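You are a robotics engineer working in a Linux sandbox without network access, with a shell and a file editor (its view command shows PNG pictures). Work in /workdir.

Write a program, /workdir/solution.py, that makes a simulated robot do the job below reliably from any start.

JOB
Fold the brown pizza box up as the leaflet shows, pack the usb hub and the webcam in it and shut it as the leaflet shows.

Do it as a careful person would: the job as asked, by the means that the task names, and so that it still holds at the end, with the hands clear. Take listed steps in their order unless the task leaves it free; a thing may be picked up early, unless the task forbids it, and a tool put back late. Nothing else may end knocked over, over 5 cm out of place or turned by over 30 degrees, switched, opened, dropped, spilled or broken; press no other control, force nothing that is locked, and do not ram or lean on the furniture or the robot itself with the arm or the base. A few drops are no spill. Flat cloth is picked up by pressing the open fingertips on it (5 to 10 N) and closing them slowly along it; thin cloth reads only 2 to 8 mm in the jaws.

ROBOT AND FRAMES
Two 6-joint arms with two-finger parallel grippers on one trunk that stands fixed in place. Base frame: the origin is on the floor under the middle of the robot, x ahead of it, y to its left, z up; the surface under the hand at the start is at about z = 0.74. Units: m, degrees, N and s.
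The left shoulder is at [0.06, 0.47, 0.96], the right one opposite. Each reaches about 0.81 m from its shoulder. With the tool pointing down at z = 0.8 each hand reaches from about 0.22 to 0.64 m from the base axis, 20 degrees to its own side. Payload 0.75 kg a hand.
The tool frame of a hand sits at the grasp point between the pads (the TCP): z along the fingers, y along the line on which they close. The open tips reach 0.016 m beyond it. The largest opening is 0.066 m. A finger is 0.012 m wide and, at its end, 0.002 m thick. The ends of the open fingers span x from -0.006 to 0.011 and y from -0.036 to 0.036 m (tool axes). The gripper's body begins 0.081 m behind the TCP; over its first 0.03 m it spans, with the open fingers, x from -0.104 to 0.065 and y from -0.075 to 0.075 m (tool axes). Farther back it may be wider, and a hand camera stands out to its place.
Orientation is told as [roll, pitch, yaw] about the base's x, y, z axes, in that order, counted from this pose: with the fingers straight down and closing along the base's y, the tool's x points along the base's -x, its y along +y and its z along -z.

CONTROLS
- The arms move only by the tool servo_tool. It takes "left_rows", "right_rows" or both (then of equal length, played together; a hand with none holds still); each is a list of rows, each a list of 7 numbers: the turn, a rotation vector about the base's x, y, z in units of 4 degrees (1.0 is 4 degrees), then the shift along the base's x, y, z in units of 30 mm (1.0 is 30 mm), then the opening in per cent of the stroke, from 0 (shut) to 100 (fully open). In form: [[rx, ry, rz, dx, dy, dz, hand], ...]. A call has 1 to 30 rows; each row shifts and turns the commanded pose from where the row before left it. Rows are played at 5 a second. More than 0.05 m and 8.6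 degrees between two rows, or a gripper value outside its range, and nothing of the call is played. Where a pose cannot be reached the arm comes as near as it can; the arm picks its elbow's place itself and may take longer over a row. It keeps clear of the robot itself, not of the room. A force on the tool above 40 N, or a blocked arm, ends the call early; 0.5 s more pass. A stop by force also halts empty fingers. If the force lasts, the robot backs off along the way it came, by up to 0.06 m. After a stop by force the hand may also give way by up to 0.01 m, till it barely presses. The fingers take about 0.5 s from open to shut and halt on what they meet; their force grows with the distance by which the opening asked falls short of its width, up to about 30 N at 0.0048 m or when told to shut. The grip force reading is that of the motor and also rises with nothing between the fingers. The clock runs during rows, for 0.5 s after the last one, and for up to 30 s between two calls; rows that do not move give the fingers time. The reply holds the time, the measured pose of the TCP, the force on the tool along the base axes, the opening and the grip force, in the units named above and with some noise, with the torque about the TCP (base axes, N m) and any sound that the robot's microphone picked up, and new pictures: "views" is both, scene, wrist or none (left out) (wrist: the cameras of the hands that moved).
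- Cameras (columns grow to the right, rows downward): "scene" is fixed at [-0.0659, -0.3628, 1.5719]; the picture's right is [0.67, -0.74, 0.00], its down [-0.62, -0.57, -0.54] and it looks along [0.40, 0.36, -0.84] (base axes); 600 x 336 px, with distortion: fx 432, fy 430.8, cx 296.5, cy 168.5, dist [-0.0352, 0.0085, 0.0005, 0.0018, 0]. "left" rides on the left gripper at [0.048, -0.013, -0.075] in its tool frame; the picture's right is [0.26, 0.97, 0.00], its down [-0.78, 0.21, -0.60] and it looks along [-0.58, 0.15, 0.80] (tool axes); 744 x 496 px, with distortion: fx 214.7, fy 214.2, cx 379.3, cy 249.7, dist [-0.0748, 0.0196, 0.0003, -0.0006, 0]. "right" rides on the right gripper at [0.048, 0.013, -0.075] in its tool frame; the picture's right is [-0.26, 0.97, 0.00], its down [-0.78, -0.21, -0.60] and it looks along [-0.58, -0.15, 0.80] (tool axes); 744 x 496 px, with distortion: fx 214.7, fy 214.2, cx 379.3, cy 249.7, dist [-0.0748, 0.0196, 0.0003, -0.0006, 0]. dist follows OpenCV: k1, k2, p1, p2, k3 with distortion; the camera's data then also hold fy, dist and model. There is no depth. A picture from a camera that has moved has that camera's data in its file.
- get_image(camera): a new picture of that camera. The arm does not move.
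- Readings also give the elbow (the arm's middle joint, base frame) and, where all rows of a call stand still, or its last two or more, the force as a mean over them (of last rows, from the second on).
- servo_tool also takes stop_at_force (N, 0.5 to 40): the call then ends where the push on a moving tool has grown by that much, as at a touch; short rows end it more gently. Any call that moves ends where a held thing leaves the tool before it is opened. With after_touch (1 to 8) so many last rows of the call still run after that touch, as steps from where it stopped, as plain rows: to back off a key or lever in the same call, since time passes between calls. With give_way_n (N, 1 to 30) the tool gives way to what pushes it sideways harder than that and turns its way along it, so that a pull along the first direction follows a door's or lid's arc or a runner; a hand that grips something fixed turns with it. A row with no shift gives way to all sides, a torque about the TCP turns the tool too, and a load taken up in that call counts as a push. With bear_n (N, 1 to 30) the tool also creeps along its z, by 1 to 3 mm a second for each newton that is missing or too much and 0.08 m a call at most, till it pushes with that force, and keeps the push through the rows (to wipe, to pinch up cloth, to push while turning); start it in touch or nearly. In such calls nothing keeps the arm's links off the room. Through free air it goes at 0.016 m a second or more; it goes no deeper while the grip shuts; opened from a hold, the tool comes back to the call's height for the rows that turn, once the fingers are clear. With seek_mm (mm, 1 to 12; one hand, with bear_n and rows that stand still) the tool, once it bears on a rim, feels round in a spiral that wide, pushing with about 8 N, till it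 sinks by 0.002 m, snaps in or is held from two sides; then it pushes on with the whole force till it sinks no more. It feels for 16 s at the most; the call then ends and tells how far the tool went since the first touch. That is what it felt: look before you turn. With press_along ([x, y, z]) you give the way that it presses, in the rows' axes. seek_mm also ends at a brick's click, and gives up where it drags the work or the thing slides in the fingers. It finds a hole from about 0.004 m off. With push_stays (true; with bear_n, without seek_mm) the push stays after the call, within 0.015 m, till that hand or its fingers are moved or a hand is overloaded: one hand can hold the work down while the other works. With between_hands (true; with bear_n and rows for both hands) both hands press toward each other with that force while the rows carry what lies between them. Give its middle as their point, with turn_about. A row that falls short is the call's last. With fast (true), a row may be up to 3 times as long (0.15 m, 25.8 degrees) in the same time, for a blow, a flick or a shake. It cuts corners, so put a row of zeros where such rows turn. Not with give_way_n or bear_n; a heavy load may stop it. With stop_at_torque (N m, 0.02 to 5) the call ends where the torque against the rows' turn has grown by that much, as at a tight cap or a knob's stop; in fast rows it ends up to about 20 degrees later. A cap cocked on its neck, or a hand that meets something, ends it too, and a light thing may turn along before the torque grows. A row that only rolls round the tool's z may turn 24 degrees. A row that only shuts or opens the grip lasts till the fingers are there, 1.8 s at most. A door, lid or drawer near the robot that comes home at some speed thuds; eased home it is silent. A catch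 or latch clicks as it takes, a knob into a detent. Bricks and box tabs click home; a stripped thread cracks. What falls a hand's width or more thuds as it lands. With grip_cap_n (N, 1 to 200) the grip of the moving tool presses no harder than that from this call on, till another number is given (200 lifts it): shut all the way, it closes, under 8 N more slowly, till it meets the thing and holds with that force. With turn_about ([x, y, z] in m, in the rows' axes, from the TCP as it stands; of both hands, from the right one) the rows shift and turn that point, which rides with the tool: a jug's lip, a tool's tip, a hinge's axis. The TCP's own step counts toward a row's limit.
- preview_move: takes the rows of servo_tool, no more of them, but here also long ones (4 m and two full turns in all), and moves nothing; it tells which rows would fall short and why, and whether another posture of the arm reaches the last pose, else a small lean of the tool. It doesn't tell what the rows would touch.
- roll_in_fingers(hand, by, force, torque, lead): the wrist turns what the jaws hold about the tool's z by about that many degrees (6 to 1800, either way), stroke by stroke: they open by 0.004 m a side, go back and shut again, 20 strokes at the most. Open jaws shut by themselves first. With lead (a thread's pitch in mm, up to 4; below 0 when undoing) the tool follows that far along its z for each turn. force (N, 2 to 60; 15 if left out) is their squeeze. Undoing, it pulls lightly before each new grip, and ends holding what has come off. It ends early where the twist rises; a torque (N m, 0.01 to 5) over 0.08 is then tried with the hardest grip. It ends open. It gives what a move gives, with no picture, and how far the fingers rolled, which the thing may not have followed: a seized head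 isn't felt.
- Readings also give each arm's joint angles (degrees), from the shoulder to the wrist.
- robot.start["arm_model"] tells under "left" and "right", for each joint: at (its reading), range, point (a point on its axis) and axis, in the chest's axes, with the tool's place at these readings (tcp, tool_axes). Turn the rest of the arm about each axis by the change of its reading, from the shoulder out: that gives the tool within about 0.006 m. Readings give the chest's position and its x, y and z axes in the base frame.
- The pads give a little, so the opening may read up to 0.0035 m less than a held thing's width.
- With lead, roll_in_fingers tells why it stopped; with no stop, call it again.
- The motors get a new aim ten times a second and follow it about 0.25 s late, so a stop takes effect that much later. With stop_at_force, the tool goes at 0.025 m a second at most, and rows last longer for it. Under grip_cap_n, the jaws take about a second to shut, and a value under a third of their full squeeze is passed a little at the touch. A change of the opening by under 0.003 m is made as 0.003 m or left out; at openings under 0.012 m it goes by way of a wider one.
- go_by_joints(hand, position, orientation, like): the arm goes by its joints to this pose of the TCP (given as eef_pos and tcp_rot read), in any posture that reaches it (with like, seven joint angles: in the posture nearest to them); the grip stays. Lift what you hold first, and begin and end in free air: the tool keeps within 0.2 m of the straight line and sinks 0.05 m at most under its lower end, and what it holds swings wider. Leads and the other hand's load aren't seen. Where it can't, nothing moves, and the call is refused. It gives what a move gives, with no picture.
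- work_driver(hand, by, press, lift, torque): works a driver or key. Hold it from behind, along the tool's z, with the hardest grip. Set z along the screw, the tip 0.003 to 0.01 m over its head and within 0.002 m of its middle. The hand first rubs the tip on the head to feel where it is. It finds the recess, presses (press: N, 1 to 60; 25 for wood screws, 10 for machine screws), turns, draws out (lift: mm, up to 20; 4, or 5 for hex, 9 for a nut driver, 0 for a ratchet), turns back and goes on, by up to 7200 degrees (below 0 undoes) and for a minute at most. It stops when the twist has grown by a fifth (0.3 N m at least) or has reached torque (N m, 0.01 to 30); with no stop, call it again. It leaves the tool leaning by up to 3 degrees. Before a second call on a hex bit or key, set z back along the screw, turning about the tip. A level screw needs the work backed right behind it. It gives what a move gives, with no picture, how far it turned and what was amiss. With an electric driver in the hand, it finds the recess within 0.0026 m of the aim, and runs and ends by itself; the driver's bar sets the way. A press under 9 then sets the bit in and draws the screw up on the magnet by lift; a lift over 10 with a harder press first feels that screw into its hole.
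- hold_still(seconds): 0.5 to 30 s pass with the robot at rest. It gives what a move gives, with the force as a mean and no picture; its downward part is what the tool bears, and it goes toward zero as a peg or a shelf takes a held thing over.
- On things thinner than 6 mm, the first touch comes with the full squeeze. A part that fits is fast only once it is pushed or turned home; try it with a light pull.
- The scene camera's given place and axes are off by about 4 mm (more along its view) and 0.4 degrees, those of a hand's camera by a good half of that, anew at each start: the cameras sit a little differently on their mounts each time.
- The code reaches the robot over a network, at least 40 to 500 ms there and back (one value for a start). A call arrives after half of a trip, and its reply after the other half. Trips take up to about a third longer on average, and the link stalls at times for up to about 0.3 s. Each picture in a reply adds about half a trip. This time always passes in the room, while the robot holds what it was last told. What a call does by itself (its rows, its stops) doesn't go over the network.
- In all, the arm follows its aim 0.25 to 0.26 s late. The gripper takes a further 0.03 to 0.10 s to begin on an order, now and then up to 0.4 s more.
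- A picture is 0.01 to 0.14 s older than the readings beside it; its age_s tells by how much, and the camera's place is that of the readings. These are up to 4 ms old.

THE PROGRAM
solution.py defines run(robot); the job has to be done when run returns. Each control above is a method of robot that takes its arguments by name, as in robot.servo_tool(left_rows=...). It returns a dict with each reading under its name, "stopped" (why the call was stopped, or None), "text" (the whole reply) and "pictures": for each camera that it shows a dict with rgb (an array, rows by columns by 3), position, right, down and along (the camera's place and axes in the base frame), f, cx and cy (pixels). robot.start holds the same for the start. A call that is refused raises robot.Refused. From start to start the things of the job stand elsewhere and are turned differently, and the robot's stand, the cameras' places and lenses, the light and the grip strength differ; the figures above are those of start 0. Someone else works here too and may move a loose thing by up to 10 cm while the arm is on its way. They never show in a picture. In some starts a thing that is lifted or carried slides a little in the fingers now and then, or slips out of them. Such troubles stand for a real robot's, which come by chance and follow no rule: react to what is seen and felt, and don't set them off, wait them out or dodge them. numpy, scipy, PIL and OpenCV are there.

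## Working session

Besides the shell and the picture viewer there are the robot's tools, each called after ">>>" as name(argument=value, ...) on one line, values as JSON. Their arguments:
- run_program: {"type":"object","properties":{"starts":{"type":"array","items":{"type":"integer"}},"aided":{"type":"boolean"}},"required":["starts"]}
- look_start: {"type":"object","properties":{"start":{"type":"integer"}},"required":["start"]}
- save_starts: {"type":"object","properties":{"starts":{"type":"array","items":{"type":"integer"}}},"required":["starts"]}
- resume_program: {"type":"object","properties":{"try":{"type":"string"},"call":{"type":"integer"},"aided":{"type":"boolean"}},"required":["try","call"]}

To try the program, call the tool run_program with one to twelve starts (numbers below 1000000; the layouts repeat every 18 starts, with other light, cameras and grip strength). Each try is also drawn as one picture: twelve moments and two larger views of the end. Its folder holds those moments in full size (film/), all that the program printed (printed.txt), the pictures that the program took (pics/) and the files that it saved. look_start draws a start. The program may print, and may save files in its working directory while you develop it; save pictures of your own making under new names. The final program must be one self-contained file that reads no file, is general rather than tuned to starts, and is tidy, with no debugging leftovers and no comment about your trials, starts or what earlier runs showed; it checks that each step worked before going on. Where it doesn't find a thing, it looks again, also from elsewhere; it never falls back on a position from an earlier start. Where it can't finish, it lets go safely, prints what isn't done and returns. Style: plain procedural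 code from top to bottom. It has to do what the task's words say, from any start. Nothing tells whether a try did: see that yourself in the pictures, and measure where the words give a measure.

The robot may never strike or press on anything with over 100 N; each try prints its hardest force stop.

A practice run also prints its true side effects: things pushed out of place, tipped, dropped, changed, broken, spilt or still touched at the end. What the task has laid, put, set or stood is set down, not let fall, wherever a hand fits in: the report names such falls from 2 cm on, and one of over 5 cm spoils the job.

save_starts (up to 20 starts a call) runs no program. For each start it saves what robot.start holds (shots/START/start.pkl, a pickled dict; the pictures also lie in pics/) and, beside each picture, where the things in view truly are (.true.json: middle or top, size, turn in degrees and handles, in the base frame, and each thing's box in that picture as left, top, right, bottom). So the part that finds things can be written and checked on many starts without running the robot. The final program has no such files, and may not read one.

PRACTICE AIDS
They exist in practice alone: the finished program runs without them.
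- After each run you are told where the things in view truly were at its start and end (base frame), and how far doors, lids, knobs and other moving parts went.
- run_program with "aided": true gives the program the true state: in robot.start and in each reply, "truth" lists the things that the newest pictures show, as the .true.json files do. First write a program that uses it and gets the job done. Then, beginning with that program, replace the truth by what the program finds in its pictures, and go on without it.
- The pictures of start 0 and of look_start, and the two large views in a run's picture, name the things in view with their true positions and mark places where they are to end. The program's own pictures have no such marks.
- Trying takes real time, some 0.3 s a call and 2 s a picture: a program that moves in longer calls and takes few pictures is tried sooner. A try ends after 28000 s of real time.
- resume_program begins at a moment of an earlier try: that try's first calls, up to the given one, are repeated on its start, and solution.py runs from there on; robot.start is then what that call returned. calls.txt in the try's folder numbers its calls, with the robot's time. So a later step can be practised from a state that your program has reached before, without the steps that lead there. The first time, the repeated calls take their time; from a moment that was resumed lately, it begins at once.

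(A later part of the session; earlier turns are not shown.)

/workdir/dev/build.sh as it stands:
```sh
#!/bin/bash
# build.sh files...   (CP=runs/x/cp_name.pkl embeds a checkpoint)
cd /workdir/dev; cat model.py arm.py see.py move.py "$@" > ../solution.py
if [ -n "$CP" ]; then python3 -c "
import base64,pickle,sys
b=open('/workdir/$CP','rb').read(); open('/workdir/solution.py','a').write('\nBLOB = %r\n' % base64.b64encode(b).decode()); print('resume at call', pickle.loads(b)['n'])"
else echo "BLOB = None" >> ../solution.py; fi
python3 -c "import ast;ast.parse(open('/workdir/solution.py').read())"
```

```bash
cd /workdir/dev2; ls -la; cat build.sh; cat model.py arm.py
```

```text
total 112
drwxr-xr-x 2 agent agent  4096 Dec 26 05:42 .
drwxr-xr-x 9 agent agent  4096 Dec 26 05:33 ..
-rw-r--r-- 1 agent agent  4998 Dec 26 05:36 arm.py
-rwxr-xr-x 1 agent agent   652 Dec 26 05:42 build.sh
-rw-r--r-- 1 agent agent  7725 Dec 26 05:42 dbg.py
-rw-r--r-- 1 agent agent 10654 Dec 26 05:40 items.py
-rw-r--r-- 1 agent agent 26632 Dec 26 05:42 job.py
-rw-r--r-- 1 agent agent   611 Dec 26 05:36 lib.py
-rw-r--r-- 1 agent agent  6339 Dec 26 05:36 model.py
-rw-r--r-- 1 agent agent  9832 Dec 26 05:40 move.py
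-rw-r--r-- 1 agent agent 19098 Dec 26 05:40 see.py
#!/bin/bash
# build.sh ['python settings'] ; CP=runs/x/cp_N.pkl embeds a checkpoint ; FINAL=1 leaves dbg out
cd /workdir/dev2; cat model.py arm.py see.py move.py items.py job.py > ../solution.py
if [ -z "$FINAL" ]; then cat dbg.py >> ../solution.py; echo "$1" >> ../solution.py
if [ -n "$CP" ]; then python3 -c "
import base64,pickle,glob
b=open(glob.glob('/workdir/$CP')[0],'rb').read(); open('/workdir/solution.py','a').write('\nBLOB = %r\n' % base64.b64encode(b).decode()); print('resume at call', pickle.loads(b)['dbg']['n'])"
else echo "BLOB = None" >> ../solution.py; fi; fi
python3 -c "import ast;ast.parse(open('/workdir/solution.py').read())"
"""Folds a pizza box as its leaflet shows, packs a usb hub and a webcam in it, and shuts it.

The box's frame has its origin in the middle of the floor, X away from the robot and Y toward the lid.
Places on the box are in mm; folds are in degrees, 0 when flat. A crease springs back, so each is bent well beyond its goal.
"""
import itertools
import math
import re
from types import SimpleNamespace

import cv2
import numpy as np
from scipy.optimize import minimize
from scipy.spatial.transform import Rotation

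TABLE = 0.74
CARD = 0.003
UP = np.array([0.0, 0.0, 1.0])


class Trouble(Exception):
    """A step could not be done."""


# ---------------------------------------------------------------- geometry


def rotvec(R):
    return Rotation.from_matrix(R).as_rotvec()


def spin(axis, radians):
    x, y, z = axis
    K = np.array([[0, -z, y], [z, 0, -x], [-y, x, 0]])
    return np.eye(3) + math.sin(radians) * K + (1 - math.cos(radians)) * K @ K


def from_rotvec(v):
    size = np.linalg.norm(v)
    return spin(v / max(size, 1e-12), size)


def yawed(degrees):
    return spin(UP, math.radians(degrees))


def heading(degrees):
    return np.array([math.cos(math.radians(degrees)), math.sin(math.radians(degrees))])


def block(x0, x1, y0, y1, *heights):
    return list(itertools.product((x0, x1), (y0, y1), heights))


# ---------------------------------------------------------------- the box's model


def mirrored(half):
    return half + [(-x, y) for x, y in half[::-1]]


def make_panels():
    """Panel: parent, a point of its crease, the crease's axis and its outline, in mm on the flat blank."""
    panels = {'base': (None, (0, 0), (1, 0), mirrored([(81.5, -81.5), (81.5, 81.5)]))}
    panels['front'] = ('base', (0, -81.5), (-1, 0), mirrored([(82, -133.5), (82, -81.5)]))
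    panels['top'] = ('front', (0, -132.6), (-1, 0), mirrored([(78.5, -139.3), (78.5, -133.5)]))
    panels['inner'] = ('top', (0, -139.3), (-1, 0),
                       mirrored([(27, -188), (28.5, -191), (60, -191), (61.5, -188), (75, -188), (78.5, -139.3)]))
    panels['back'] = ('base', (0, 81.5), (1, 0), mirrored([(82, 81.5), (82, 133.5)]))
    panels['lid'] = ('back', (0, 132.6), (1, 0), mirrored([(77.3, 133.5), (77.3, 286.2)]))
    panels['flap'] = ('lid', (0, 286.2), (1, 0), mirrored([(72, 286.2), (60.5, 328.5)]))
    for tag, s in (('+', 1), ('-', -1)):
        def flip(points):
            return [(s * x, y) for x, y in points][::s]
        panels['side' + tag] = ('base', (81.5 * s, 0), (0, -s), flip([(81.5, -78.3), (132.5, -78.3), (132.5, 78.3), (81.5, 78.3)]))
        panels['fear' + tag] = ('side' + tag, (0, -78.1), (-1, 0),
                                flip([(84.7, -138.3), (120, -138.3), (130.5, -119), (130.5, -78.3), (84.7, -78.3)]))
        panels['bear' + tag] = ('side' + tag, (0, 78.1), (1, 0),
                                flip([(84.7, 78.3), (130.5, 78.3), (130.5, 117.5), (120.5, 136.5), (84.7, 136.5)]))
        panels['wing' + tag] = ('lid', (77 * s, 0), (0, -s),
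                                flip([(77.3, 139.3), (80, 139.5), (94, 146), (107.5, 161), (120, 187), (120, 263.5), (77.3, 280)]))
    return panels


PANELS = make_panels()
NAMES = list(PANELS)
HINGES = NAMES[1:]
SLOTS = [[(x0, -77.6), (x0, -73), (x1, -73), (x1, -77.6)] for x0, x1 in ((26.3, 62.7), (-62.7, -26.3))]


def flat_labels():
    """A map of the flat blank in half millimetres that holds each panel's index, else -1."""
    labels = np.full((1100, 600), -1, np.int32)
    shapes = [(i, PANELS[n][3]) for i, n in enumerate(NAMES)] + [(-1, s) for s in SLOTS]
    for i, outline in shapes:
        cv2.fillPoly(labels, [np.round((np.array(outline) + (150, 200)) * 2).astype(np.int32)], i)
    return labels


LABELS = flat_labels()


def label_at(xy):
    col = np.clip(np.round(xy[..., 0] * 2000 + 300), 0, 599).astype(int)
    row = np.clip(np.round(xy[..., 1] * 2000 + 400), 0, 1099).astype(int)
    return LABELS[row, col]


def edge_samples(step=5.0):
    """Points along all outlines: panel, place, direction, and the panel across the crease (or -1)."""
    rows = []
    shapes = [(i, PANELS[n][3]) for i, n in enumerate(NAMES)] + [(0, s if s[0][0] < s[2][0] else s[::-1]) for s in SLOTS]
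    for i, outline in shapes:
        for a, b in zip(np.array(outline, float), np.roll(np.array(outline, float), -1, 0)):
            length = np.linalg.norm(b - a)
            if length < 8:
                continue
            n = max(1, int((length - 4) / step))
            for t in 2 + (np.arange(n) + 0.5) / n * (length - 4):
                rows.append([i, *(a + (b - a) * t / length) / 1000, *(b - a) / length])
    rows = np.array(rows)
    panel, place, along = rows[:, 0].astype(int), rows[:, 1:3], rows[:, 3:5]
    across = label_at(place + 0.001 * np.c_[along[:, 1], -along[:, 0]])
    joined = [k >= 0 and (PANELS[NAMES[k]][0] == NAMES[i] or PANELS[NAMES[i]][0] == NAMES[k]) for i, k in zip(panel, across)]
    return panel, place, along, np.where(joined, across, -1)


def descends(name, hinge):
    return name == hinge or (name != 'base' and descends(PANELS[name][0], hinge))


EDGE_PANEL, EDGE_PLACE, EDGE_ALONG, EDGE_ACROSS = edge_samples()
CARRIES = np.array([[descends(name, hinge) for hinge in HINGES] for name in NAMES])


def panel_frames(box, angles):
    """For each panel the turn and shift that take its flat mid-plane to its place in the base frame."""
    frames = {'base': (yawed(box[2]), np.array([box[0], box[1], TABLE + CARD / 2]))}
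    for name in HINGES:
        parent, point, axis, _ = PANELS[name]
        R, p = frames[parent]
        bend = spin((*axis, 0), math.radians(angles[name]))
        point = np.array([*point, 0]) / 1000
        frames[name] = (R @ bend, p + R @ (point - bend @ point))
    return np.array([frames[n][0] for n in NAMES]), np.array([frames[n][1] for n in NAMES])


def cast(frames, origin, rays):
    """The first panel that each ray meets, and after how many ray lengths."""
    Rs, ps = frames
    o = np.einsum('kji,kj->ki', Rs, origin - ps)
    d = np.einsum('kji,nj->kni', Rs, rays)
    t = -o[:, 2:3] / np.where(np.abs(d[..., 2]) < 1e-9, 1e-9, d[..., 2])
    hit = (label_at(o[:, None, :2] + t[..., None] * d[..., :2]) == np.arange(len(Rs))[:, None]) & (t > 0)
    t = np.where(hit, t, np.inf)
    return np.where(hit.any(0), t.argmin(0), -1), t.min(0)


# ---------------------------------------------------------------- the arms and what is known

HANDS = ('left', 'right')
JOINTS = [0, 1, 3, 4, 5, 6]
TIP = np.array([0.004, 0.0, 0.016])
STROKE = 66.0
FINGER_PARTS = [block(-1, 9.5, -0.3, 1.5, 16.6) + block(-13, 16.5, 2, 15.5, -19),
                block(-13, 16.5, 2, 16, -19) + block(-19, 23, 3, 27, -24) + block(-28, 30, 3, 30, -52),
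                block(-28, 30, 0, 30, -52) + block(-20, 20, -3, 26, -76)]
BODY_PARTS = [block(-20, 20, -74, 74, -98, -77), block(-42, 25, -25, 25, -225, -97),
              block(-120, -40, -24, 24, -138, -93), block(20, 66, -27, 27, -92, -68)]

# One estimate holds the box's x, y and yaw, its folds, and the errors of the arms and the scene camera.
# An arm's errors: joint zeros, turn and shift of its shoulder, of the camera on its mount, and a local rest.
BOX, FOLDS = slice(0, 3), slice(3, 17)
ERRORS = {'left': slice(17, 41), 'right': slice(41, 65), 'scene': slice(65, 71)}
HAND_SPREAD = np.array([0.02, 0.03, 0.03, 0.04, 0.04, 0.04] + [0.012] * 3 + [0.006] * 3
                       + [0.004] * 3 + [0.002] * 3 + [0.003] * 3 + [0.0007] * 3)
SPREAD = np.r_[np.zeros(17), HAND_SPREAD, HAND_SPREAD, [0.007] * 3, [0.004] * 3]

world = SimpleNamespace(x=None, cov=None, white={}, items={})
rig = SimpleNamespace(robot=None, reply=None, arms={}, command={}, aim={}, way={}, bias={}, grip={}, force={}, holds={}, press={})


def doubt(index, spread, value=None):
    """Forgets what is known of some entries of the estimate, but for a value and its spread."""
    index = np.arange(len(world.x))[index]
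    world.cov[index, :] = 0
    world.cov[:, index] = 0
    world.cov[index, index] = np.square(spread)
    if value is not None:
        world.x[index] = value


def loosen(index, spread):
    index = np.arange(len(world.x))[index]
    world.cov[index, index] += np.square(spread)


def slot(hinge):
    return FOLDS.start + HINGES.index(hinge)


def fold(hinge):
    return world.x[slot(hinge)]


def frames_now(**folds):
    return panel_frames(world.x[BOX], dict(zip(HINGES, world.x[FOLDS]), **folds))


def read_chain(start, hand):
    """The joints of one arm in the base frame; joint angles are in radians."""
    model, chest, axes = start['arm_model'][hand], np.array(start['chest position']), np.array(start['chest axes'], float)
    joint_axes = np.array(model['axis'])[JOINTS] @ axes
    return SimpleNamespace(zero=np.radians(model['at'])[JOINTS], limits=np.radians(model['range'])[JOINTS],
                           points=np.array(model['point'])[JOINTS] @ axes + chest,
                           axes=joint_axes / np.linalg.norm(joint_axes, axis=1)[:, None],
                           tcp=np.array(model['tcp']) @ axes + chest,
                           tool=Rotation.from_matrix((np.array(model['tool_axes']) @ axes).T).as_matrix())


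def forward(hand, q):
    """The TCP, the tool's axes, the Jacobian and the joints' places."""
    arm = rig.arms[hand]
    R, p, axes, points = np.eye(3), np.zeros(3), [], []
    for axis, point, angle in zip(arm.axes, arm.points, q - arm.zero):
        axes.append(R @ axis)
        points.append(p + R @ point)
        R = R @ spin(axis, angle)
        p = points[-1] - R @ point
    tcp = p + R @ arm.tcp
    axes, points = np.array(axes), np.array(points)
    return tcp, R @ arm.tool, np.r_[np.cross(axes, tcp - points).T, axes.T], points


def inverse(hand, p, R, q):
    """Joint angles near q for this pose, and how far (m) they miss it."""
    for _ in range(40):
        tcp, axes, J, _ = forward(hand, q)
        miss = np.r_[p - tcp, 0.2 * rotvec(R @ axes.T)]
        if np.linalg.norm(miss) < 5e-5:
            break
        J = J * np.array([1, 1, 1, 0.2, 0.2, 0.2])[:, None]
        step = np.linalg.solve(J.T @ J + 1e-5 * np.eye(6), J.T @ miss)
        q = np.clip(q + step * min(1, 0.4 / np.abs(step).max()), *rig.arms[hand].limits.T)
    return q, np.linalg.norm(miss)


def read_pose(hand):
    turn = Rotation.from_euler('xyz', rig.reply[hand + '_tcp_rot'], degrees=True).as_matrix()
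    return np.array(rig.reply[hand + '_eef_pos'], float), turn @ np.diag([-1.0, 1.0, -1.0])


def read_joints(hand):
    return inverse(hand, *read_pose(hand), np.radians(rig.reply[hand + '_joint angles'])[JOINTS])[0]


def opening(hand):
    return rig.reply[hand + '_gripper_width'] * 1000


def true_tool(hand, q):
    """Where the TCP truly is at these joint readings, the tool's axes and the Jacobian."""
    shoulder, e = rig.arms[hand].points[1], world.x[ERRORS[hand]]
    p, R, J, _ = forward(hand, q + e[:6])
    stand = from_rotvec(e[6:9])
    return shoulder + stand @ (p - shoulder) + e[9:12] + e[21:24], from_rotvec(e[18:21]) @ stand @ R, J


def hand_parts(gap):
    """A hand as convex parts, in m in its tool frame; the first six are its fingers."""
    fingers = [(np.array(part) + (0, gap / 2, 0)) * (1, side, 1) for part in FINGER_PARTS for side in (1, -1)]
    return [np.array(part) / 1000 for part in fingers + BODY_PARTS]
```

```bash
cd /workdir/dev2; cat see.py move.py
```

```text
# ---------------------------------------------------------------- pictures


def project(cam, points):
    d = np.asarray(points, float) - cam['position']
    z = d @ cam['along']
    x, y = d @ cam['right'] / np.maximum(z, 1e-4), d @ cam['down'] / np.maximum(z, 1e-4)
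    k1, k2, p1, p2, k3 = cam['dist']
    r2 = np.minimum(x * x + y * y, 9)
    s = 1 + r2 * (k1 + r2 * (k2 + r2 * k3))
    u = x * s + 2 * p1 * x * y + p2 * (r2 + 2 * x * x)
    v = y * s + 2 * p2 * x * y + p1 * (r2 + 2 * y * y)
    uv = np.stack([cam['f'] * u + cam['cx'], cam['fy'] * v + cam['cy']], -1)
    return np.where(((z < 0.005) | (r2 >= 9))[..., None], -1e4, uv)


def rays_of(cam, uv):
    K = np.array([[cam['f'], 0, cam['cx']], [0, cam['fy'], cam['cy']], [0, 0, 1.0]])
    xy = cv2.undistortPointsIter(np.asarray(uv, float).reshape(-1, 1, 2), K, np.asarray(cam['dist'], float), None, None,
                                 (cv2.TERM_CRITERIA_COUNT, 12, 0)).reshape(-1, 2)
    return xy[:, :1] * cam['right'] + xy[:, 1:] * cam['down'] + cam['along']


def sample(image, uv):
    flat = uv.reshape(-1, uv.shape[-2], 2).astype(np.float32)
    out = cv2.remap(image, flat[..., 0], flat[..., 1], cv2.INTER_LINEAR, borderMode=cv2.BORDER_CONSTANT, borderValue=0)
    return out.reshape(uv.shape[:-1])


def pixel_grid(cam, step):
    rows, columns = cam['rgb'].shape[:2]
    return np.mgrid[2:columns:step, 2:rows:step].reshape(2, -1).T


def table_colour(cam):
    """The colour of the bright parts of the table before the robot."""
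    uv = pixel_grid(cam, 5)
    rays = rays_of(cam, uv)
    spot = cam['position'] + rays * ((TABLE - cam['position'][2]) / np.minimum(rays[:, 2:], -1e-3))
    near = (spot[:, 0] > 0.15) & (spot[:, 0] < 0.65) & (np.abs(spot[:, 1] - 0.1) < 0.5)
    colour = cv2.blur(cam['rgb'], (5, 5))[uv[:, 1], uv[:, 0]][near | (near.sum() < 500)].astype(float) + 1
    return np.median(colour[colour[:, 2] >= np.percentile(colour[:, 2], 85)], 0)


def true_camera(view):
    """The camera as estimated; 'levers' tells how each of its errors turns and shifts it."""
    e = world.x[ERRORS[view['name']]]
    if view['name'] == 'scene':
        place, axes = view['position'] + e[3:], from_rotvec(e[:3]) @ np.array([view['right'], view['down'], view['along']]).T
        levers = np.eye(6)
    else:
        p, R, J = true_tool(view['name'], view['q'])
        place, axes = p + R @ (view['mount'][:, 0] + e[15:18]), R @ from_rotvec(e[12:15]) @ view['mount'][:, 1:]
        eye, none, shoulder = np.eye(3), np.zeros((3, 3)), rig.arms[view['name']].points[1]
        levers = np.block([[J[3:], eye, none, R, none, eye, none],
                           [J[:3] + np.cross(J[3:].T, place - p).T, np.cross(eye, place - shoulder).T, eye, none, R,
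                            np.cross(eye, place - p).T, eye]])
    return dict(view, position=place, right=axes[:, 0], down=axes[:, 1], along=axes[:, 2], levers=levers)


def robot_mask(view):
    """The pixels of a picture that the robot's own hands and arms may cover."""
    cam, mask = true_camera(view), np.zeros(view['light'].shape, np.uint8)
    cube = np.array(block(-0.04, 0.04, -0.04, 0.04, -0.04, 0.04))
    for hand in HANDS:
        q = read_joints(hand)
        (p, R, _), joints = true_tool(hand, q), forward(hand, q)[3]
        parts = [p + part @ R.T for part in hand_parts(opening(hand))]
        links = [np.r_[joints[a] + cube, joints[b] + cube] for a, b in ((1, 2), (2, 4))]
        for part in parts[:6] if hand == view['name'] else parts + links:
            uv = project(cam, np.concatenate([part + t * (part[:, None] - part) for t in (0.0, 0.15, 0.3, 0.5)]).reshape(-1, 3))
            if np.sum(uv[:, 0] > -1e4) > 2:
                cv2.fillConvexPoly(mask, cv2.convexHull(uv[uv[:, 0] > -1e4].astype(np.int32)), 1)
    return cv2.dilate(mask, np.ones((7, 7))) > 0


def cardness(tint, light):
    """+1 on card, -1 on bright grey, 0 where it is too dark to tell."""
    return np.clip((tint / (light + 2) - 0.2) / 0.12, -1, 1) * np.clip((light - 30) / 14, 0, 1)


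def prepare(name, cam):
    """A camera's picture with maps of how light and how brown each pixel is, and of what the robot leaves open."""
    rgb = cv2.GaussianBlur(cam['rgb'].astype(np.float32), (0, 0), 0.8) * (190 / world.white[name]).astype(np.float32)
    view = dict(cam, name=name, balanced=rgb, tint=rgb[..., 0] - rgb[..., 2], light=rgb.mean(2))
    if name in HANDS:
        p, R = read_pose(name)
        view['q'] = read_joints(name)
        view['mount'] = R.T @ np.array([cam['position'] - p, cam['right'], cam['down'], cam['along']]).T
    card = cardness(view['tint'], view['light'])
    view['open'] = (~robot_mask(view) | (card > 0.9)).astype(np.float32)
    view['card'] = card * view['open']
    return view


def views_of(*cameras):
    """The pictures of the last reply, and new ones where it has none."""
    pictures = dict(rig.reply.get('pictures') or {})
    for name in cameras:
        if name not in pictures:
            pictures.update(rig.robot.get_image(camera=name)['pictures'])
    rig.reply = dict(rig.reply, pictures=pictures)
    return [prepare(name, pictures[name]) for name in cameras]


FINGER_OUTLINE = np.array([(-12.57, 2.87, -19), (-0.79, -0.23, 15.52), (9.0, 0.2, 16.56), (16.27, 15.09, -19)]) / 1000


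def seat_camera(view):
    """Finds how a hand's camera sits on its mount from the outline of the open fingers in its picture."""
    shares = (np.linspace(0.05, 0.9, 12), np.linspace(0.25, 0.75, 5), np.linspace(0.1, 0.95, 12))
    half_gap = opening(view['name']) / 2000
    half = np.array([(a + (b - a) * t + (0, half_gap, 0), (b - a) / np.linalg.norm(b - a))
                     for a, b, ts in zip(FINGER_OUTLINE, FINGER_OUTLINE[1:], shares) for t in ts])
    points, along = np.r_[half, half * (1, -1, 1)].transpose(1, 0, 2)
    middles = np.sign(points) * (0, half_gap + 0.003, 0) + (0.004, 0, 0)
    spread, e = HAND_SPREAD[12:18], np.zeros(6)

    def pixels(e, points):
        right, down, ahead = (from_rotvec(e[:3]) @ view['mount'][:, 1:]).T
        return project(dict(view, position=view['mount'][:, 0] + e[3:], right=right, down=down, along=ahead), points)
    for reach in (14, 10, 6, 4, 3, 3):
        uv = pixels(e, points)
        normal = (pixels(e, points + 0.001 * along) - uv)[:, ::-1] * (1, -1)
        normal *= (np.sign(np.sum((uv - pixels(e, middles)) * normal, 1)) / np.linalg.norm(normal, axis=1))[:, None]
        offsets = np.arange(-reach, reach + 0.1, 0.25)
        light = sample(view['light'], uv[:, None] + normal[:, None] * offsets[:, None])
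        rise = light[:, 4:] - light[:, :-4]
        J = np.stack([np.sum((pixels(e + 1e-5 * k, points) - uv) * normal, 1) / 1e-5 for k in np.eye(6)], 1)
        miss = offsets[2:-2][rise.argmax(1)]
        offset, sure = miss + J @ e, np.clip((rise.max(1) - 4) / 8, 0, 1)
        for scale in (reach, reach / 2, max(reach / 4, 0.7)):
            weight = sure / (1 + (miss / scale) ** 2) ** 2
            cov = np.linalg.inv(np.diag(spread ** -2.0) + J.T @ (J * weight[:, None]))
            e = cov @ (J.T @ (weight * offset))
            miss = offset - J @ e
    if np.sum(sure * (np.abs(miss) < 1)) > 0.4 * len(points):
        index = np.arange(12, 18) + ERRORS[view['name']].start
        doubt(index, 0, e)
        world.cov[np.ix_(index, index)] = cov


# ---------------------------------------------------------------- fitting the box's model to pictures

KIND_WEIGHT = np.array([1.0, 0.5, 0.3])
LOST = 0.4


def visible_edges(cam, frames):
    """The model's edge points that this camera sees: panel, place, pixel, outward normal and kind.

    Kind 0 stands against something else than card, 1 against card, and 2 is a crease that is nearly flat."""
    Rs, ps = frames
    R, eye = Rs[EDGE_PANEL], cam['position']
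    mid = ps[EDGE_PANEL] + np.einsum('nij,nj->ni', R[:, :, :2], EDGE_PLACE)
    along = np.einsum('nij,nj->ni', R[:, :, :2], EDGE_ALONG)
    face = R[:, :, 2] * np.sign(np.einsum('ni,ni->n', R[:, :, 2], eye - mid))[:, None]
    out = np.cross(along, R[:, :, 2])
    crease = EDGE_ACROSS >= 0
    shows_cut = (np.einsum('ni,ni->n', out, eye - mid) > 0) & ~crease
    point = mid + face * np.where(shows_cut, -CARD / 2, CARD / 2)[:, None]
    uv = project(cam, point)
    tangent = project(cam, point + 0.001 * along) - uv
    size = np.linalg.norm(tangent, axis=1)
    normal = np.c_[tangent[:, 1], -tangent[:, 0]] / np.maximum(size, 1e-6)[:, None]
    normal *= np.sign(np.einsum('ni,ni->n', normal, project(cam, point + 0.001 * out) - uv) + 1e-12)[:, None]
    clear = sample(cam['open'], uv[:, None] + normal[:, None] * np.array([-4, 4])[:, None]).min(1) > 0.9
    index = np.flatnonzero(clear & (size > 0.15) & (size < 20))
    if len(index) == 0:
        return index, point[index], uv[index], normal[index], index
    first, reach = cast(frames, eye, mid[index] - 0.0015 * out[index] - eye)
    shown = (first == EDGE_PANEL[index]) | ((1 - reach) * np.linalg.norm(mid[index] - eye, axis=1) < 0.0025)
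    beyond, _ = cast(frames, eye, rays_of(cam, uv[index] + 3 * normal[index]))
    bend = np.einsum('ni,ni->n', R[index, :, 2], Rs[EDGE_ACROSS[index], :, 2])
    kind = np.where(beyond < 0, 0, np.where(crease[index] & (bend > 0.95), 2, 1))
    twice = crease[index] & (beyond == EDGE_ACROSS[index]) & (EDGE_ACROSS[index] > EDGE_PANEL[index])
    keep = shown & ~twice
    index = index[keep]
    return EDGE_PANEL[index], point[index], uv[index], normal[index], kind[keep]


def edge_strength(view, uv, normal, kind, reach):
    """How much the picture looks like each edge, at each whole pixel along its normal."""
    offsets = np.arange(-reach - 4, reach + 5)
    tangent = np.c_[-normal[:, 1], normal[:, 0]]
    spots = uv[:, None, None] + normal[:, None, None] * offsets[:, None] + tangent[:, None, None] * np.array([-2, 0, 2])[:, None, None]
    tint, light, clear = (sample(view[name], spots).mean(1) for name in ('tint', 'light', 'open'))

    def near(a, shift):
        return a[:, 4 + shift:5 + shift + 2 * reach]
    card = cardness(tint, light) * (clear > 0.9)
    inner, outer = (near(card, -3) + near(card, -4)) / 2, np.minimum.reduce([near(card, k) for k in (2, 3, 4)])
    against_table = (near(tint, -1) - near(tint, 1)) / (0.2 * near(light, -3) + 4) * np.clip(inner * 2, 0, 1) * np.clip(-outer * 2, 0, 1)
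    both = np.clip(2 * np.minimum(near(card, -3), near(card, 3)), 0, 1)
    against_card = np.abs(near(light, -1) - near(light, 1)) / (0.1 * near(light, 0) + 3) * both
    line = (np.minimum(near(light, -4), near(light, 4)) - near(light, 0)) / (0.08 * near(light, 0) + 2) * both
    return np.choose(kind[:, None], [against_table, against_card, line])


def match_edges(cam, frames, reach):
    """The visible edge points, with how far along its normal the picture has each of them, and how surely."""
    panel, point, uv, normal, kind = visible_edges(cam, frames)
    offset = sure = np.zeros(0)
    if len(panel):
        strength = edge_strength(cam, uv, normal, kind, reach + 1)
        offsets = np.arange(-reach, reach + 1)
        peaks = (strength[:, 1:-1] >= strength[:, :-2]) & (strength[:, 1:-1] >= strength[:, 2:])
        best = (np.minimum(strength[:, 1:-1], 1) * peaks * (1 - 0.5 * np.abs(offsets) / reach)).argmax(1)
        rows = np.arange(len(best))
        a, b, c = strength[rows, best], strength[rows, best + 1], strength[rows, best + 2]
        offset = offsets[best] + np.clip(0.5 * (a - c) / np.minimum(a - 2 * b + c, -1e-6), -0.5, 0.5)
        sure = np.clip((b - 0.25) / 0.4, 0, 1) * peaks[rows, best]
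    return SimpleNamespace(panel=panel, point=point, uv=uv, normal=normal, kind=kind, offset=offset, sure=sure)


def edge_slopes(cam, frames, edges):
    """How each edge point moves along its normal with each entry of the estimate."""
    Rs, ps = frames
    axes = np.array([R @ (*PANELS[hinge][2], 0) for hinge, R in zip(HINGES, Rs[1:])])
    pivots = np.array([p + R @ (*PANELS[hinge][1], 0) / 1000 for hinge, R, p in zip(HINGES, Rs[1:], ps[1:])])
    point = edges.point
    pull = np.stack([np.einsum('ni,ni->n', project(cam, point + 1e-4 * e) - edges.uv, edges.normal) / 1e-4 for e in np.eye(3)], 1)
    J = np.zeros((len(point), len(world.x)))
    J[:, :2] = pull[:, :2]
    J[:, 2] = np.radians(np.cross(point - (*world.x[:2], 0), pull)[:, 2])
    J[:, FOLDS] = np.radians(np.einsum('nhi,hi->nh', np.cross(point[:, None] - pivots, pull[:, None]), axes)) * CARRIES[edges.panel]
    J[:, ERRORS[cam['name']]] = -np.c_[np.cross(point - cam['position'], pull), pull] @ cam['levers']
    return J


def fit(views, reaches, guess=None, without=()):
    """Moves the estimate till the model's edges, but for those on some hinges, lie on the pictures'. Gives its covariance."""
    prior, used = world.x.copy(), ~CARRIES[:, [HINGES.index(hinge) for hinge in without]].any(1)
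    world.x = world.x if guess is None else guess
    for reach in reaches:
        frames, blocks = frames_now(), []
        for cam in map(true_camera, views):
            edges = match_edges(cam, frames, reach)
            trust = (KIND_WEIGHT * (1, reach <= 8, reach <= 4))[edges.kind] * used[edges.panel]
            blocks.append((edge_slopes(cam, frames, edges), edges.offset, edges.sure * trust))
        J, miss, sure = (np.concatenate(b) for b in zip(*blocks))
        offset = miss + J @ (world.x - prior)
        for scale in (reach, reach / 2, reach / 4, max(reach / 6, 0.8)):
            weight = sure / (1 + (miss / scale) ** 2) ** 2 / (1 + reach / 3) ** 2
            cov = np.linalg.solve(np.eye(len(prior)) + world.cov @ (J.T @ (J * weight[:, None])), world.cov)
            change = cov @ (J.T @ (weight * offset))
            miss = offset - J @ change
        world.x = prior + change
    return (cov + cov.T) / 2


def coloured_rays(cam, step=8):
    """Rays through the pixels that are clearly card or clearly not, and what each counts when the model covers it."""
    uv = pixel_grid(cam, step)
    card = cam['card'][uv[:, 1], uv[:, 0]]
    return rays_of(cam, uv[np.abs(card) > 0.3]), card[np.abs(card) > 0.3] * step ** 2 / 90


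def scan(views, expected):
    """Tries these folds together and one by one, from flat to beyond what is expected, and keeps what the pictures show."""
    cams = [true_camera(view) for view in views]
    rays = [coloured_rays(cam) for cam in cams]
    hoped = np.array(list(expected.values()), float)

    def score(angles):
        frames = frames_now(**dict(zip(expected, angles)))
        if np.min(frames[1][EDGE_PANEL, 2] + np.einsum('ni,ni->n', frames[0][EDGE_PANEL, 2, :2], EDGE_PLACE)) < TABLE - 0.004:
            return -np.inf
        total = -np.sum(np.minimum(((angles - hoped) / 6) ** 2, 6 + np.abs(angles - hoped) / 15))
        for cam, (ray, worth) in zip(cams, rays):
            edges = match_edges(cam, frames, 4)
            total += worth @ (cast(frames, cam['position'], ray)[0] >= 0)
            total += KIND_WEIGHT[edges.kind] @ (edges.sure * (1 - np.abs(edges.offset) / 8) - 0.3)
        return total
    best = max([hoped * t for t in (np.arange(1.2, -0.01, -0.05) if len(hoped) > 1 else [1])], key=score)
    for unit, hinge in zip(np.eye(len(hoped)), expected):
        lowest = -75 if 'ear' in hinge and expected[hinge] < 20 else -9
        best = max([best + unit * (a - best @ unit) for a in np.arange(expected[hinge] + 18, lowest, -3)], key=score)
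    doubt([slot(hinge) for hinge in expected], 3, best)


def table_map(view, image, height=TABLE, step=0.004):
    """An image laid onto a level plane; rows run along x from 0, columns along y from -0.5."""
    x, y = np.mgrid[0:0.8:step, -0.5:0.7:step]
    return sample(image, project(true_camera(view), np.stack([x, y, np.full_like(x, height)], -1)))


def find_box(views, yaws):
    """Slides and turns the box's outline over the brown on the table; gives the share that fits, and x, y and yaw."""
    step, half, found = 0.004, 95, []
    maps = [cv2.copyMakeBorder(table_map(view, view['card']), half, half, half, half, cv2.BORDER_CONSTANT, value=0) for view in views]
    for yaw in yaws:
        frames, score = panel_frames((*world.x[:2], yaw), dict(zip(HINGES, world.x[FOLDS]))), 0
        for view, seen in zip(views, maps):
            eye, inside = true_camera(view)['position'], np.zeros((2 * half + 1, 2 * half + 1), np.float32)
            for name, R, p in zip(NAMES, *frames):
                corners = p + np.array(PANELS[name][3]) / 1000 @ R[:, :2].T - eye
                shadow = eye + corners * (eye[2] - TABLE) / np.maximum(-corners[:, 2:], 0.02)
                cv2.fillPoly(inside, [np.round((shadow[:, 1::-1] - world.x[1::-1]) / step + half).astype(np.int32)], 1)
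            shape = 2 * inside - cv2.dilate(inside, np.ones((9, 9)))
            score = score + cv2.matchTemplate(seen, shape, cv2.TM_CCORR) / np.abs(shape).sum()
        i, j = np.unravel_index(score.argmax(), score.shape)
        found.append((score[i, j], (i * step, j * step - 0.5, yaw)))
    return max(found)


def agreement(views):
    """The share of the model's outline that the pictures bear out, and how many of its points they show."""
    edges = [match_edges(true_camera(view), frames_now(), 3) for view in views]
    agrees = np.concatenate([(e.sure * (np.abs(e.offset) < 2.5))[e.kind == 0] for e in edges])
    return agrees.sum() / max(len(agrees), 1), len(agrees)


def estimate(views, moved=None, searched=False, **expected):
    """Updates the estimate from pictures, given where the box and some folds are expected."""
    loosen(BOX, (0.002, 0.002, 1))
    loosen(FOLDS, np.where(np.abs(world.x[FOLDS]) > 2, 1.0, 0.1))
    if moved is not None:
        doubt(BOX, (0.008, 0.008, 4), moved)
    for view in views:
        if view['name'] in HANDS:
            doubt(np.arange(18, 24) + ERRORS[view['name']].start, HAND_SPREAD[18:], 0)
    world.x[[slot(hinge) for hinge in expected]] = list(expected.values())
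    prior, guess = world.x.copy(), None
    if searched:
        guess = prior.copy()
        guess[BOX] = find_box(views, prior[2] + np.arange(-45, 46, 3))[1]
    if expected:
        fit(views, (16, 10, 6, 4), guess, without=expected)
        scan(views, expected)
        prior[[slot(hinge) for hinge in expected]] = [fold(hinge) for hinge in expected]
        guess, world.x = world.x, prior
    world.cov = fit(views, (10, 6, 4, 3, 3) if expected else (16, 10, 6, 4, 3, 3), guess)
    return agreement(views)


def look(*cameras, moved=None, **expected):
    """Measures the box, and searches for it where it is not at its place. Gives the views."""
    views, before = views_of(*cameras), (world.x.copy(), world.cov.copy())
    share, count = estimate(views, moved, **expected)
    if share > LOST or count < 25:
        return views
    views = views_of(*{*cameras, 'scene'})
    world.x, world.cov = before[0].copy(), before[1].copy()
    stayed = estimate(views, moved, **expected)[0], world.x, world.cov
    world.x, world.cov = before
    doubt(BOX, (0.1, 0.1, 30), moved)
    if estimate(views, searched=True, **expected)[0] < stayed[0] + 0.1:
        world.x, world.cov = stayed[1:]
    return views


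# ---------------------------------------------------------------- moving the hands

FRICTION = np.radians([0.15, 0.72, 0.32, 0.18, 0.25, 0.18])
STIFFNESS = np.array([50.0, 230.0, 200.0, 40.0, 150.0, 30.0])
DRAG = 9.0
NO_FORCE = np.zeros(3)
PARK = {'left': ((0.30, 0.46, 0.97), (0.4, -1, 0)), 'right': ((0.32, -0.25, 0.95), (0.4, 1, 0))}


def resync(hand):
    """Begins anew from where a hand is."""
    rig.command[hand], rig.aim[hand] = read_pose(hand), read_joints(hand)
    rig.way[hand], rig.force[hand] = np.zeros(6), NO_FORCE


def tip_at(hand, q):
    """The point between the fingertips' ends and the tool's axes, as they truly are at these joint readings."""
    p, R, _ = true_tool(hand, q)
    return p + R @ TIP, R


def tip_now(hand):
    return tip_at(hand, read_joints(hand))


def aimed_tip(hand):
    return tip_at(hand, rig.aim[hand])


def fingertip(hand, side):
    """Where the fingertip on this side of a hand is."""
    tip, R = tip_now(hand)
    return tip + R[:, 1] * np.sign(R[:, 1] @ side) * opening(hand) / 2000


def joints_for(hand, tip, R, q):
    """Joint readings near q that truly put the fingertips at this pose, and how far (m) they miss it."""
    shoulder, e = rig.arms[hand].points[1], world.x[ERRORS[hand]]
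    stand = from_rotvec(e[6:9])
    p = shoulder + stand.T @ (tip - R @ TIP - shoulder - e[9:12] - e[21:24])
    q, miss = inverse(hand, p, stand.T @ from_rotvec(-e[18:21]) @ R, q + e[:6])
    return q - e[:6], miss


def posture_for(hand, tip, R):
    """Joint readings for a pose with the elbow up and the wrist bent the usual way, or None."""
    arm, wrist = rig.arms[hand], tip - 0.216 * R[:, 2]
    q = np.array([math.atan2(*(wrist - arm.points[1])[1::-1]) * arm.axes[0, 2], 0.4, 1.7, 0.0, 0.0, 0.0])
    for _ in range(8):
        _, _, J, points = forward(hand, q)
        levers = np.cross(J[3:, :3].T, points[4] - points[:3]).T
        q[:3] += np.clip(np.linalg.lstsq(levers, wrist - points[4], rcond=None)[0], -0.4, 0.4)
    _, straight, J, _ = forward(hand, q)
    sense = np.sign(straight.T @ J[3:, 3:])
    q[3:] = Rotation.from_matrix(straight.T @ R).as_euler('ZYZ') * (sense[2, 0], sense[1, 1], sense[2, 2])
    q, miss = joints_for(hand, tip, R, np.clip(q, *arm.limits.T))
    return q if miss < 0.001 and q[4] > math.radians(12) else None


def commands_along(hand, path):
    """Poses to command for a list of (joints, force on the work, opening); each joint is led by its friction and its load."""
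    poses = []
    for q, force, grip in path:
        rig.way[hand] = np.clip(rig.way[hand] + (q - rig.aim[hand]) / np.radians(0.15), -1, 1)
        load = forward(hand, q)[2][:3].T @ force / STIFFNESS
        poses.append((*forward(hand, q + rig.way[hand] * FRICTION - rig.bias[hand] + load)[:2], grip))
        rig.aim[hand], rig.force[hand], rig.grip[hand] = q, force, grip
    return poses


def row_to(hand, p, R, grip):
    """The row that takes the commanded pose toward this one, as far as one row may."""
    shift, swing = p - rig.command[hand][0], rotvec(R @ rig.command[hand][1].T)
    share = 1 / max(1, np.linalg.norm(shift) / 0.048, np.linalg.norm(swing) / 0.147)
    rig.command[hand] = rig.command[hand][0] + share * shift, from_rotvec(share * swing) @ rig.command[hand][1]
    return [float(v) for v in (*np.degrees(share * swing) / 4, *share * shift / 0.03, np.clip(100 * grip / STROKE, 0, 100))]


def play(paths, see=False, **options):
    """Plays a path for one hand or for both. It goes on where something has only left the jaws; any other stop is trouble."""
    total = max(len(path) for path in paths.values())
    poses = {hand: commands_along(hand, path + path[-1:] * (total - len(path))) for hand, path in paths.items()}
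    done = 0
    while done < total:
        count = math.ceil((total - done) / math.ceil((total - done) / 30))
        rows = {hand + '_rows': [row_to(hand, *target) for target in poses[hand][done:done + count]] for hand in paths}
        try:
            rig.reply = rig.robot.servo_tool(**rows, views='wrist' if see and done + count == total else 'none', **options)
            stop = rig.reply['stopped'] or ('out of reach' if 'out of reach' in rig.reply['text'] else '')
        except rig.robot.Refused as refusal:
            stop = 'refused, %s' % refusal
        if 'left the tool' in stop:
            for hand in paths:
                rig.command[hand] = read_pose(hand)
            row = re.search(r'row (\d+)', stop)
            count = max(1, min(int(row[1]) - 1 if row else count, total - done - 1))
        elif stop:
            for hand in paths:
                resync(hand)
            raise Trouble('a move was cut short: ' + stop)
        done += count


def line(hand, stations, speed):
    """A path through stations, which are dicts with any of these keys.

    tip, axes: the pose; back, shift: an offset from it along the fingers or in the base frame; force: the push on the work;
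    grip: the opening in mm; rows, speed: how long the stretch takes at least; swing: straight in the joints, not in space."""
    q, force, grip = rig.aim[hand], rig.force[hand], rig.grip[hand]
    (tip, R), path = aimed_tip(hand), []
    for station in stations:
        to_R = station.get('axes', R)
        to_tip = np.array(station.get('tip', tip), float) - station.get('back', 0) * to_R[:, 2] + station.get('shift', 0)
        to_force, grip = np.array(station.get('force', force), float), station.get('grip', grip)
        swing, too_far = rotvec(to_R @ R.T), Trouble('the %s hand cannot reach %s' % (hand, np.round(to_tip, 3)))
        if station.get('swing'):
            goal = posture_for(hand, to_tip, to_R)
            if goal is None:
                raise too_far
            count = math.ceil(max(np.linalg.norm(to_tip - tip) / 0.03, np.linalg.norm(swing) / 0.11, np.abs(goal - q).max() / 0.13, 1))
            path += [(q + (goal - q) * k / count, to_force, grip) for k in range(1, count + 1)]
            q = goal
        else:
            length = max(np.linalg.norm(to_tip - tip), 0.2 * np.linalg.norm(swing))
            count = max(station.get('rows', 1), math.ceil(length / station.get('speed', speed) * 5))
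            for t in np.arange(1, count + 1) / count:
                q, miss = joints_for(hand, tip + t * (to_tip - tip), from_rotvec(t * swing) @ R, q)
                if miss > 0.002 or q[4] < math.radians(8):
                    raise too_far
                path.append((q, force + t * (to_force - force), grip))
        tip, R, force = to_tip, to_R, to_force
    return path


def go(hand, stations, speed=0.06, **options):
    """A move that ends in touch with the work."""
    play({hand: line(hand, stations, speed)}, **options)


def go_free(hand, stations, speed=0.1, **options):
    """A move that ends in free air; what the joints then lack of their aim is taken into the next commands."""
    go(hand, stations, speed, **options)
    rig.bias[hand] = rig.bias[hand] + read_joints(hand) - rig.aim[hand]
    rig.aim[hand], rig.holds[hand] = read_joints(hand), None


def go_both(left, right, **options):
    """Moves both hands together, a row for each station."""
    play({'left': line('left', left, 1), 'right': line('right', right, 1)}, **options)


def wait(seconds):
    rig.reply = rig.robot.hold_still(seconds=seconds)


def withdraw(hand, back=0.08):
    go_free(hand, [dict(force=NO_FORCE, rows=2), dict(back=0.015, speed=0.05), dict(back=back - 0.015)], 0.12)


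def approach(hand, station, grip, back=0.07, **options):
    """Swings a hand to a place on the line of this station's fingers, short of it."""
    if rig.holds[hand]:
        withdraw(hand)
    go_free(hand, [dict(station, swing=True, back=back, grip=grip, force=NO_FORCE)], **options)


def axes_of(pointing, mount):
    """Tool axes with the fingers along pointing; the hand's mount lies toward mount, and its camera looks that way."""
    z = np.asarray(pointing, float) / np.linalg.norm(pointing)
    y = np.cross(mount, z)
    y /= np.linalg.norm(y)
    return np.array([np.cross(y, z), y, z]).T


def hover(hand, tip, mount, **options):
    approach(hand, dict(tip=tip, axes=axes_of(-UP, mount)), STROKE, back=0, **options)


def park(hand):
    hover(hand, *PARK[hand])


def box_way(x, y, z=0):
    """A direction in the box's frame, in the base frame."""
    return yawed(world.x[2]) @ (x, y, z)


def at(x, y, z):
    """A place in the box's frame, in the base frame."""
    return np.array([*world.x[:2], TABLE]) + box_way(x, y, z) / 1000


def pose(x, y, z, lean, mount, finger=None, gap=STROKE, **more):
    """A station in the box's frame, with degrees of lean toward X and Y, and the side of the hand's mount.

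    With finger, the place is that of the fingertip on that side, at an opening of gap mm."""
    R = axes_of(-box_way(*np.tan(np.radians(lean)), 1), box_way(*mount))
    tip = at(x, y, z)
    if finger is not None:
        tip = tip - np.sign(R[:, 1] @ box_way(*finger)) * R[:, 1] * gap / 2000
        more.setdefault('grip', gap)
    if 'force' in more:
        more['force'] = box_way(*more['force'])
    return dict(tip=tip, axes=R, **more)


def aim_at(hand, station, grip, back, cameras=()):
    """Brings a hand before a station, given as a function of the estimate, till a look finds the box still there."""
    for _ in range(4):
        aimed = station()
        approach(hand, aimed, grip, back, see=True)
        look(hand, *cameras)
        if np.linalg.norm(station()['tip'] - aimed['tip']) < 0.015:
            return
    raise Trouble('the box does not stay in its place')


def press_for(hand, force):
    """The downward push to command so that a hand which has just come down on something bears on it with this force."""
    return float(np.clip(0.75 * (force + DRAG - rig.reply[hand + '_contact_force'][2]), -8, 8) - rig.force[hand][2])
```

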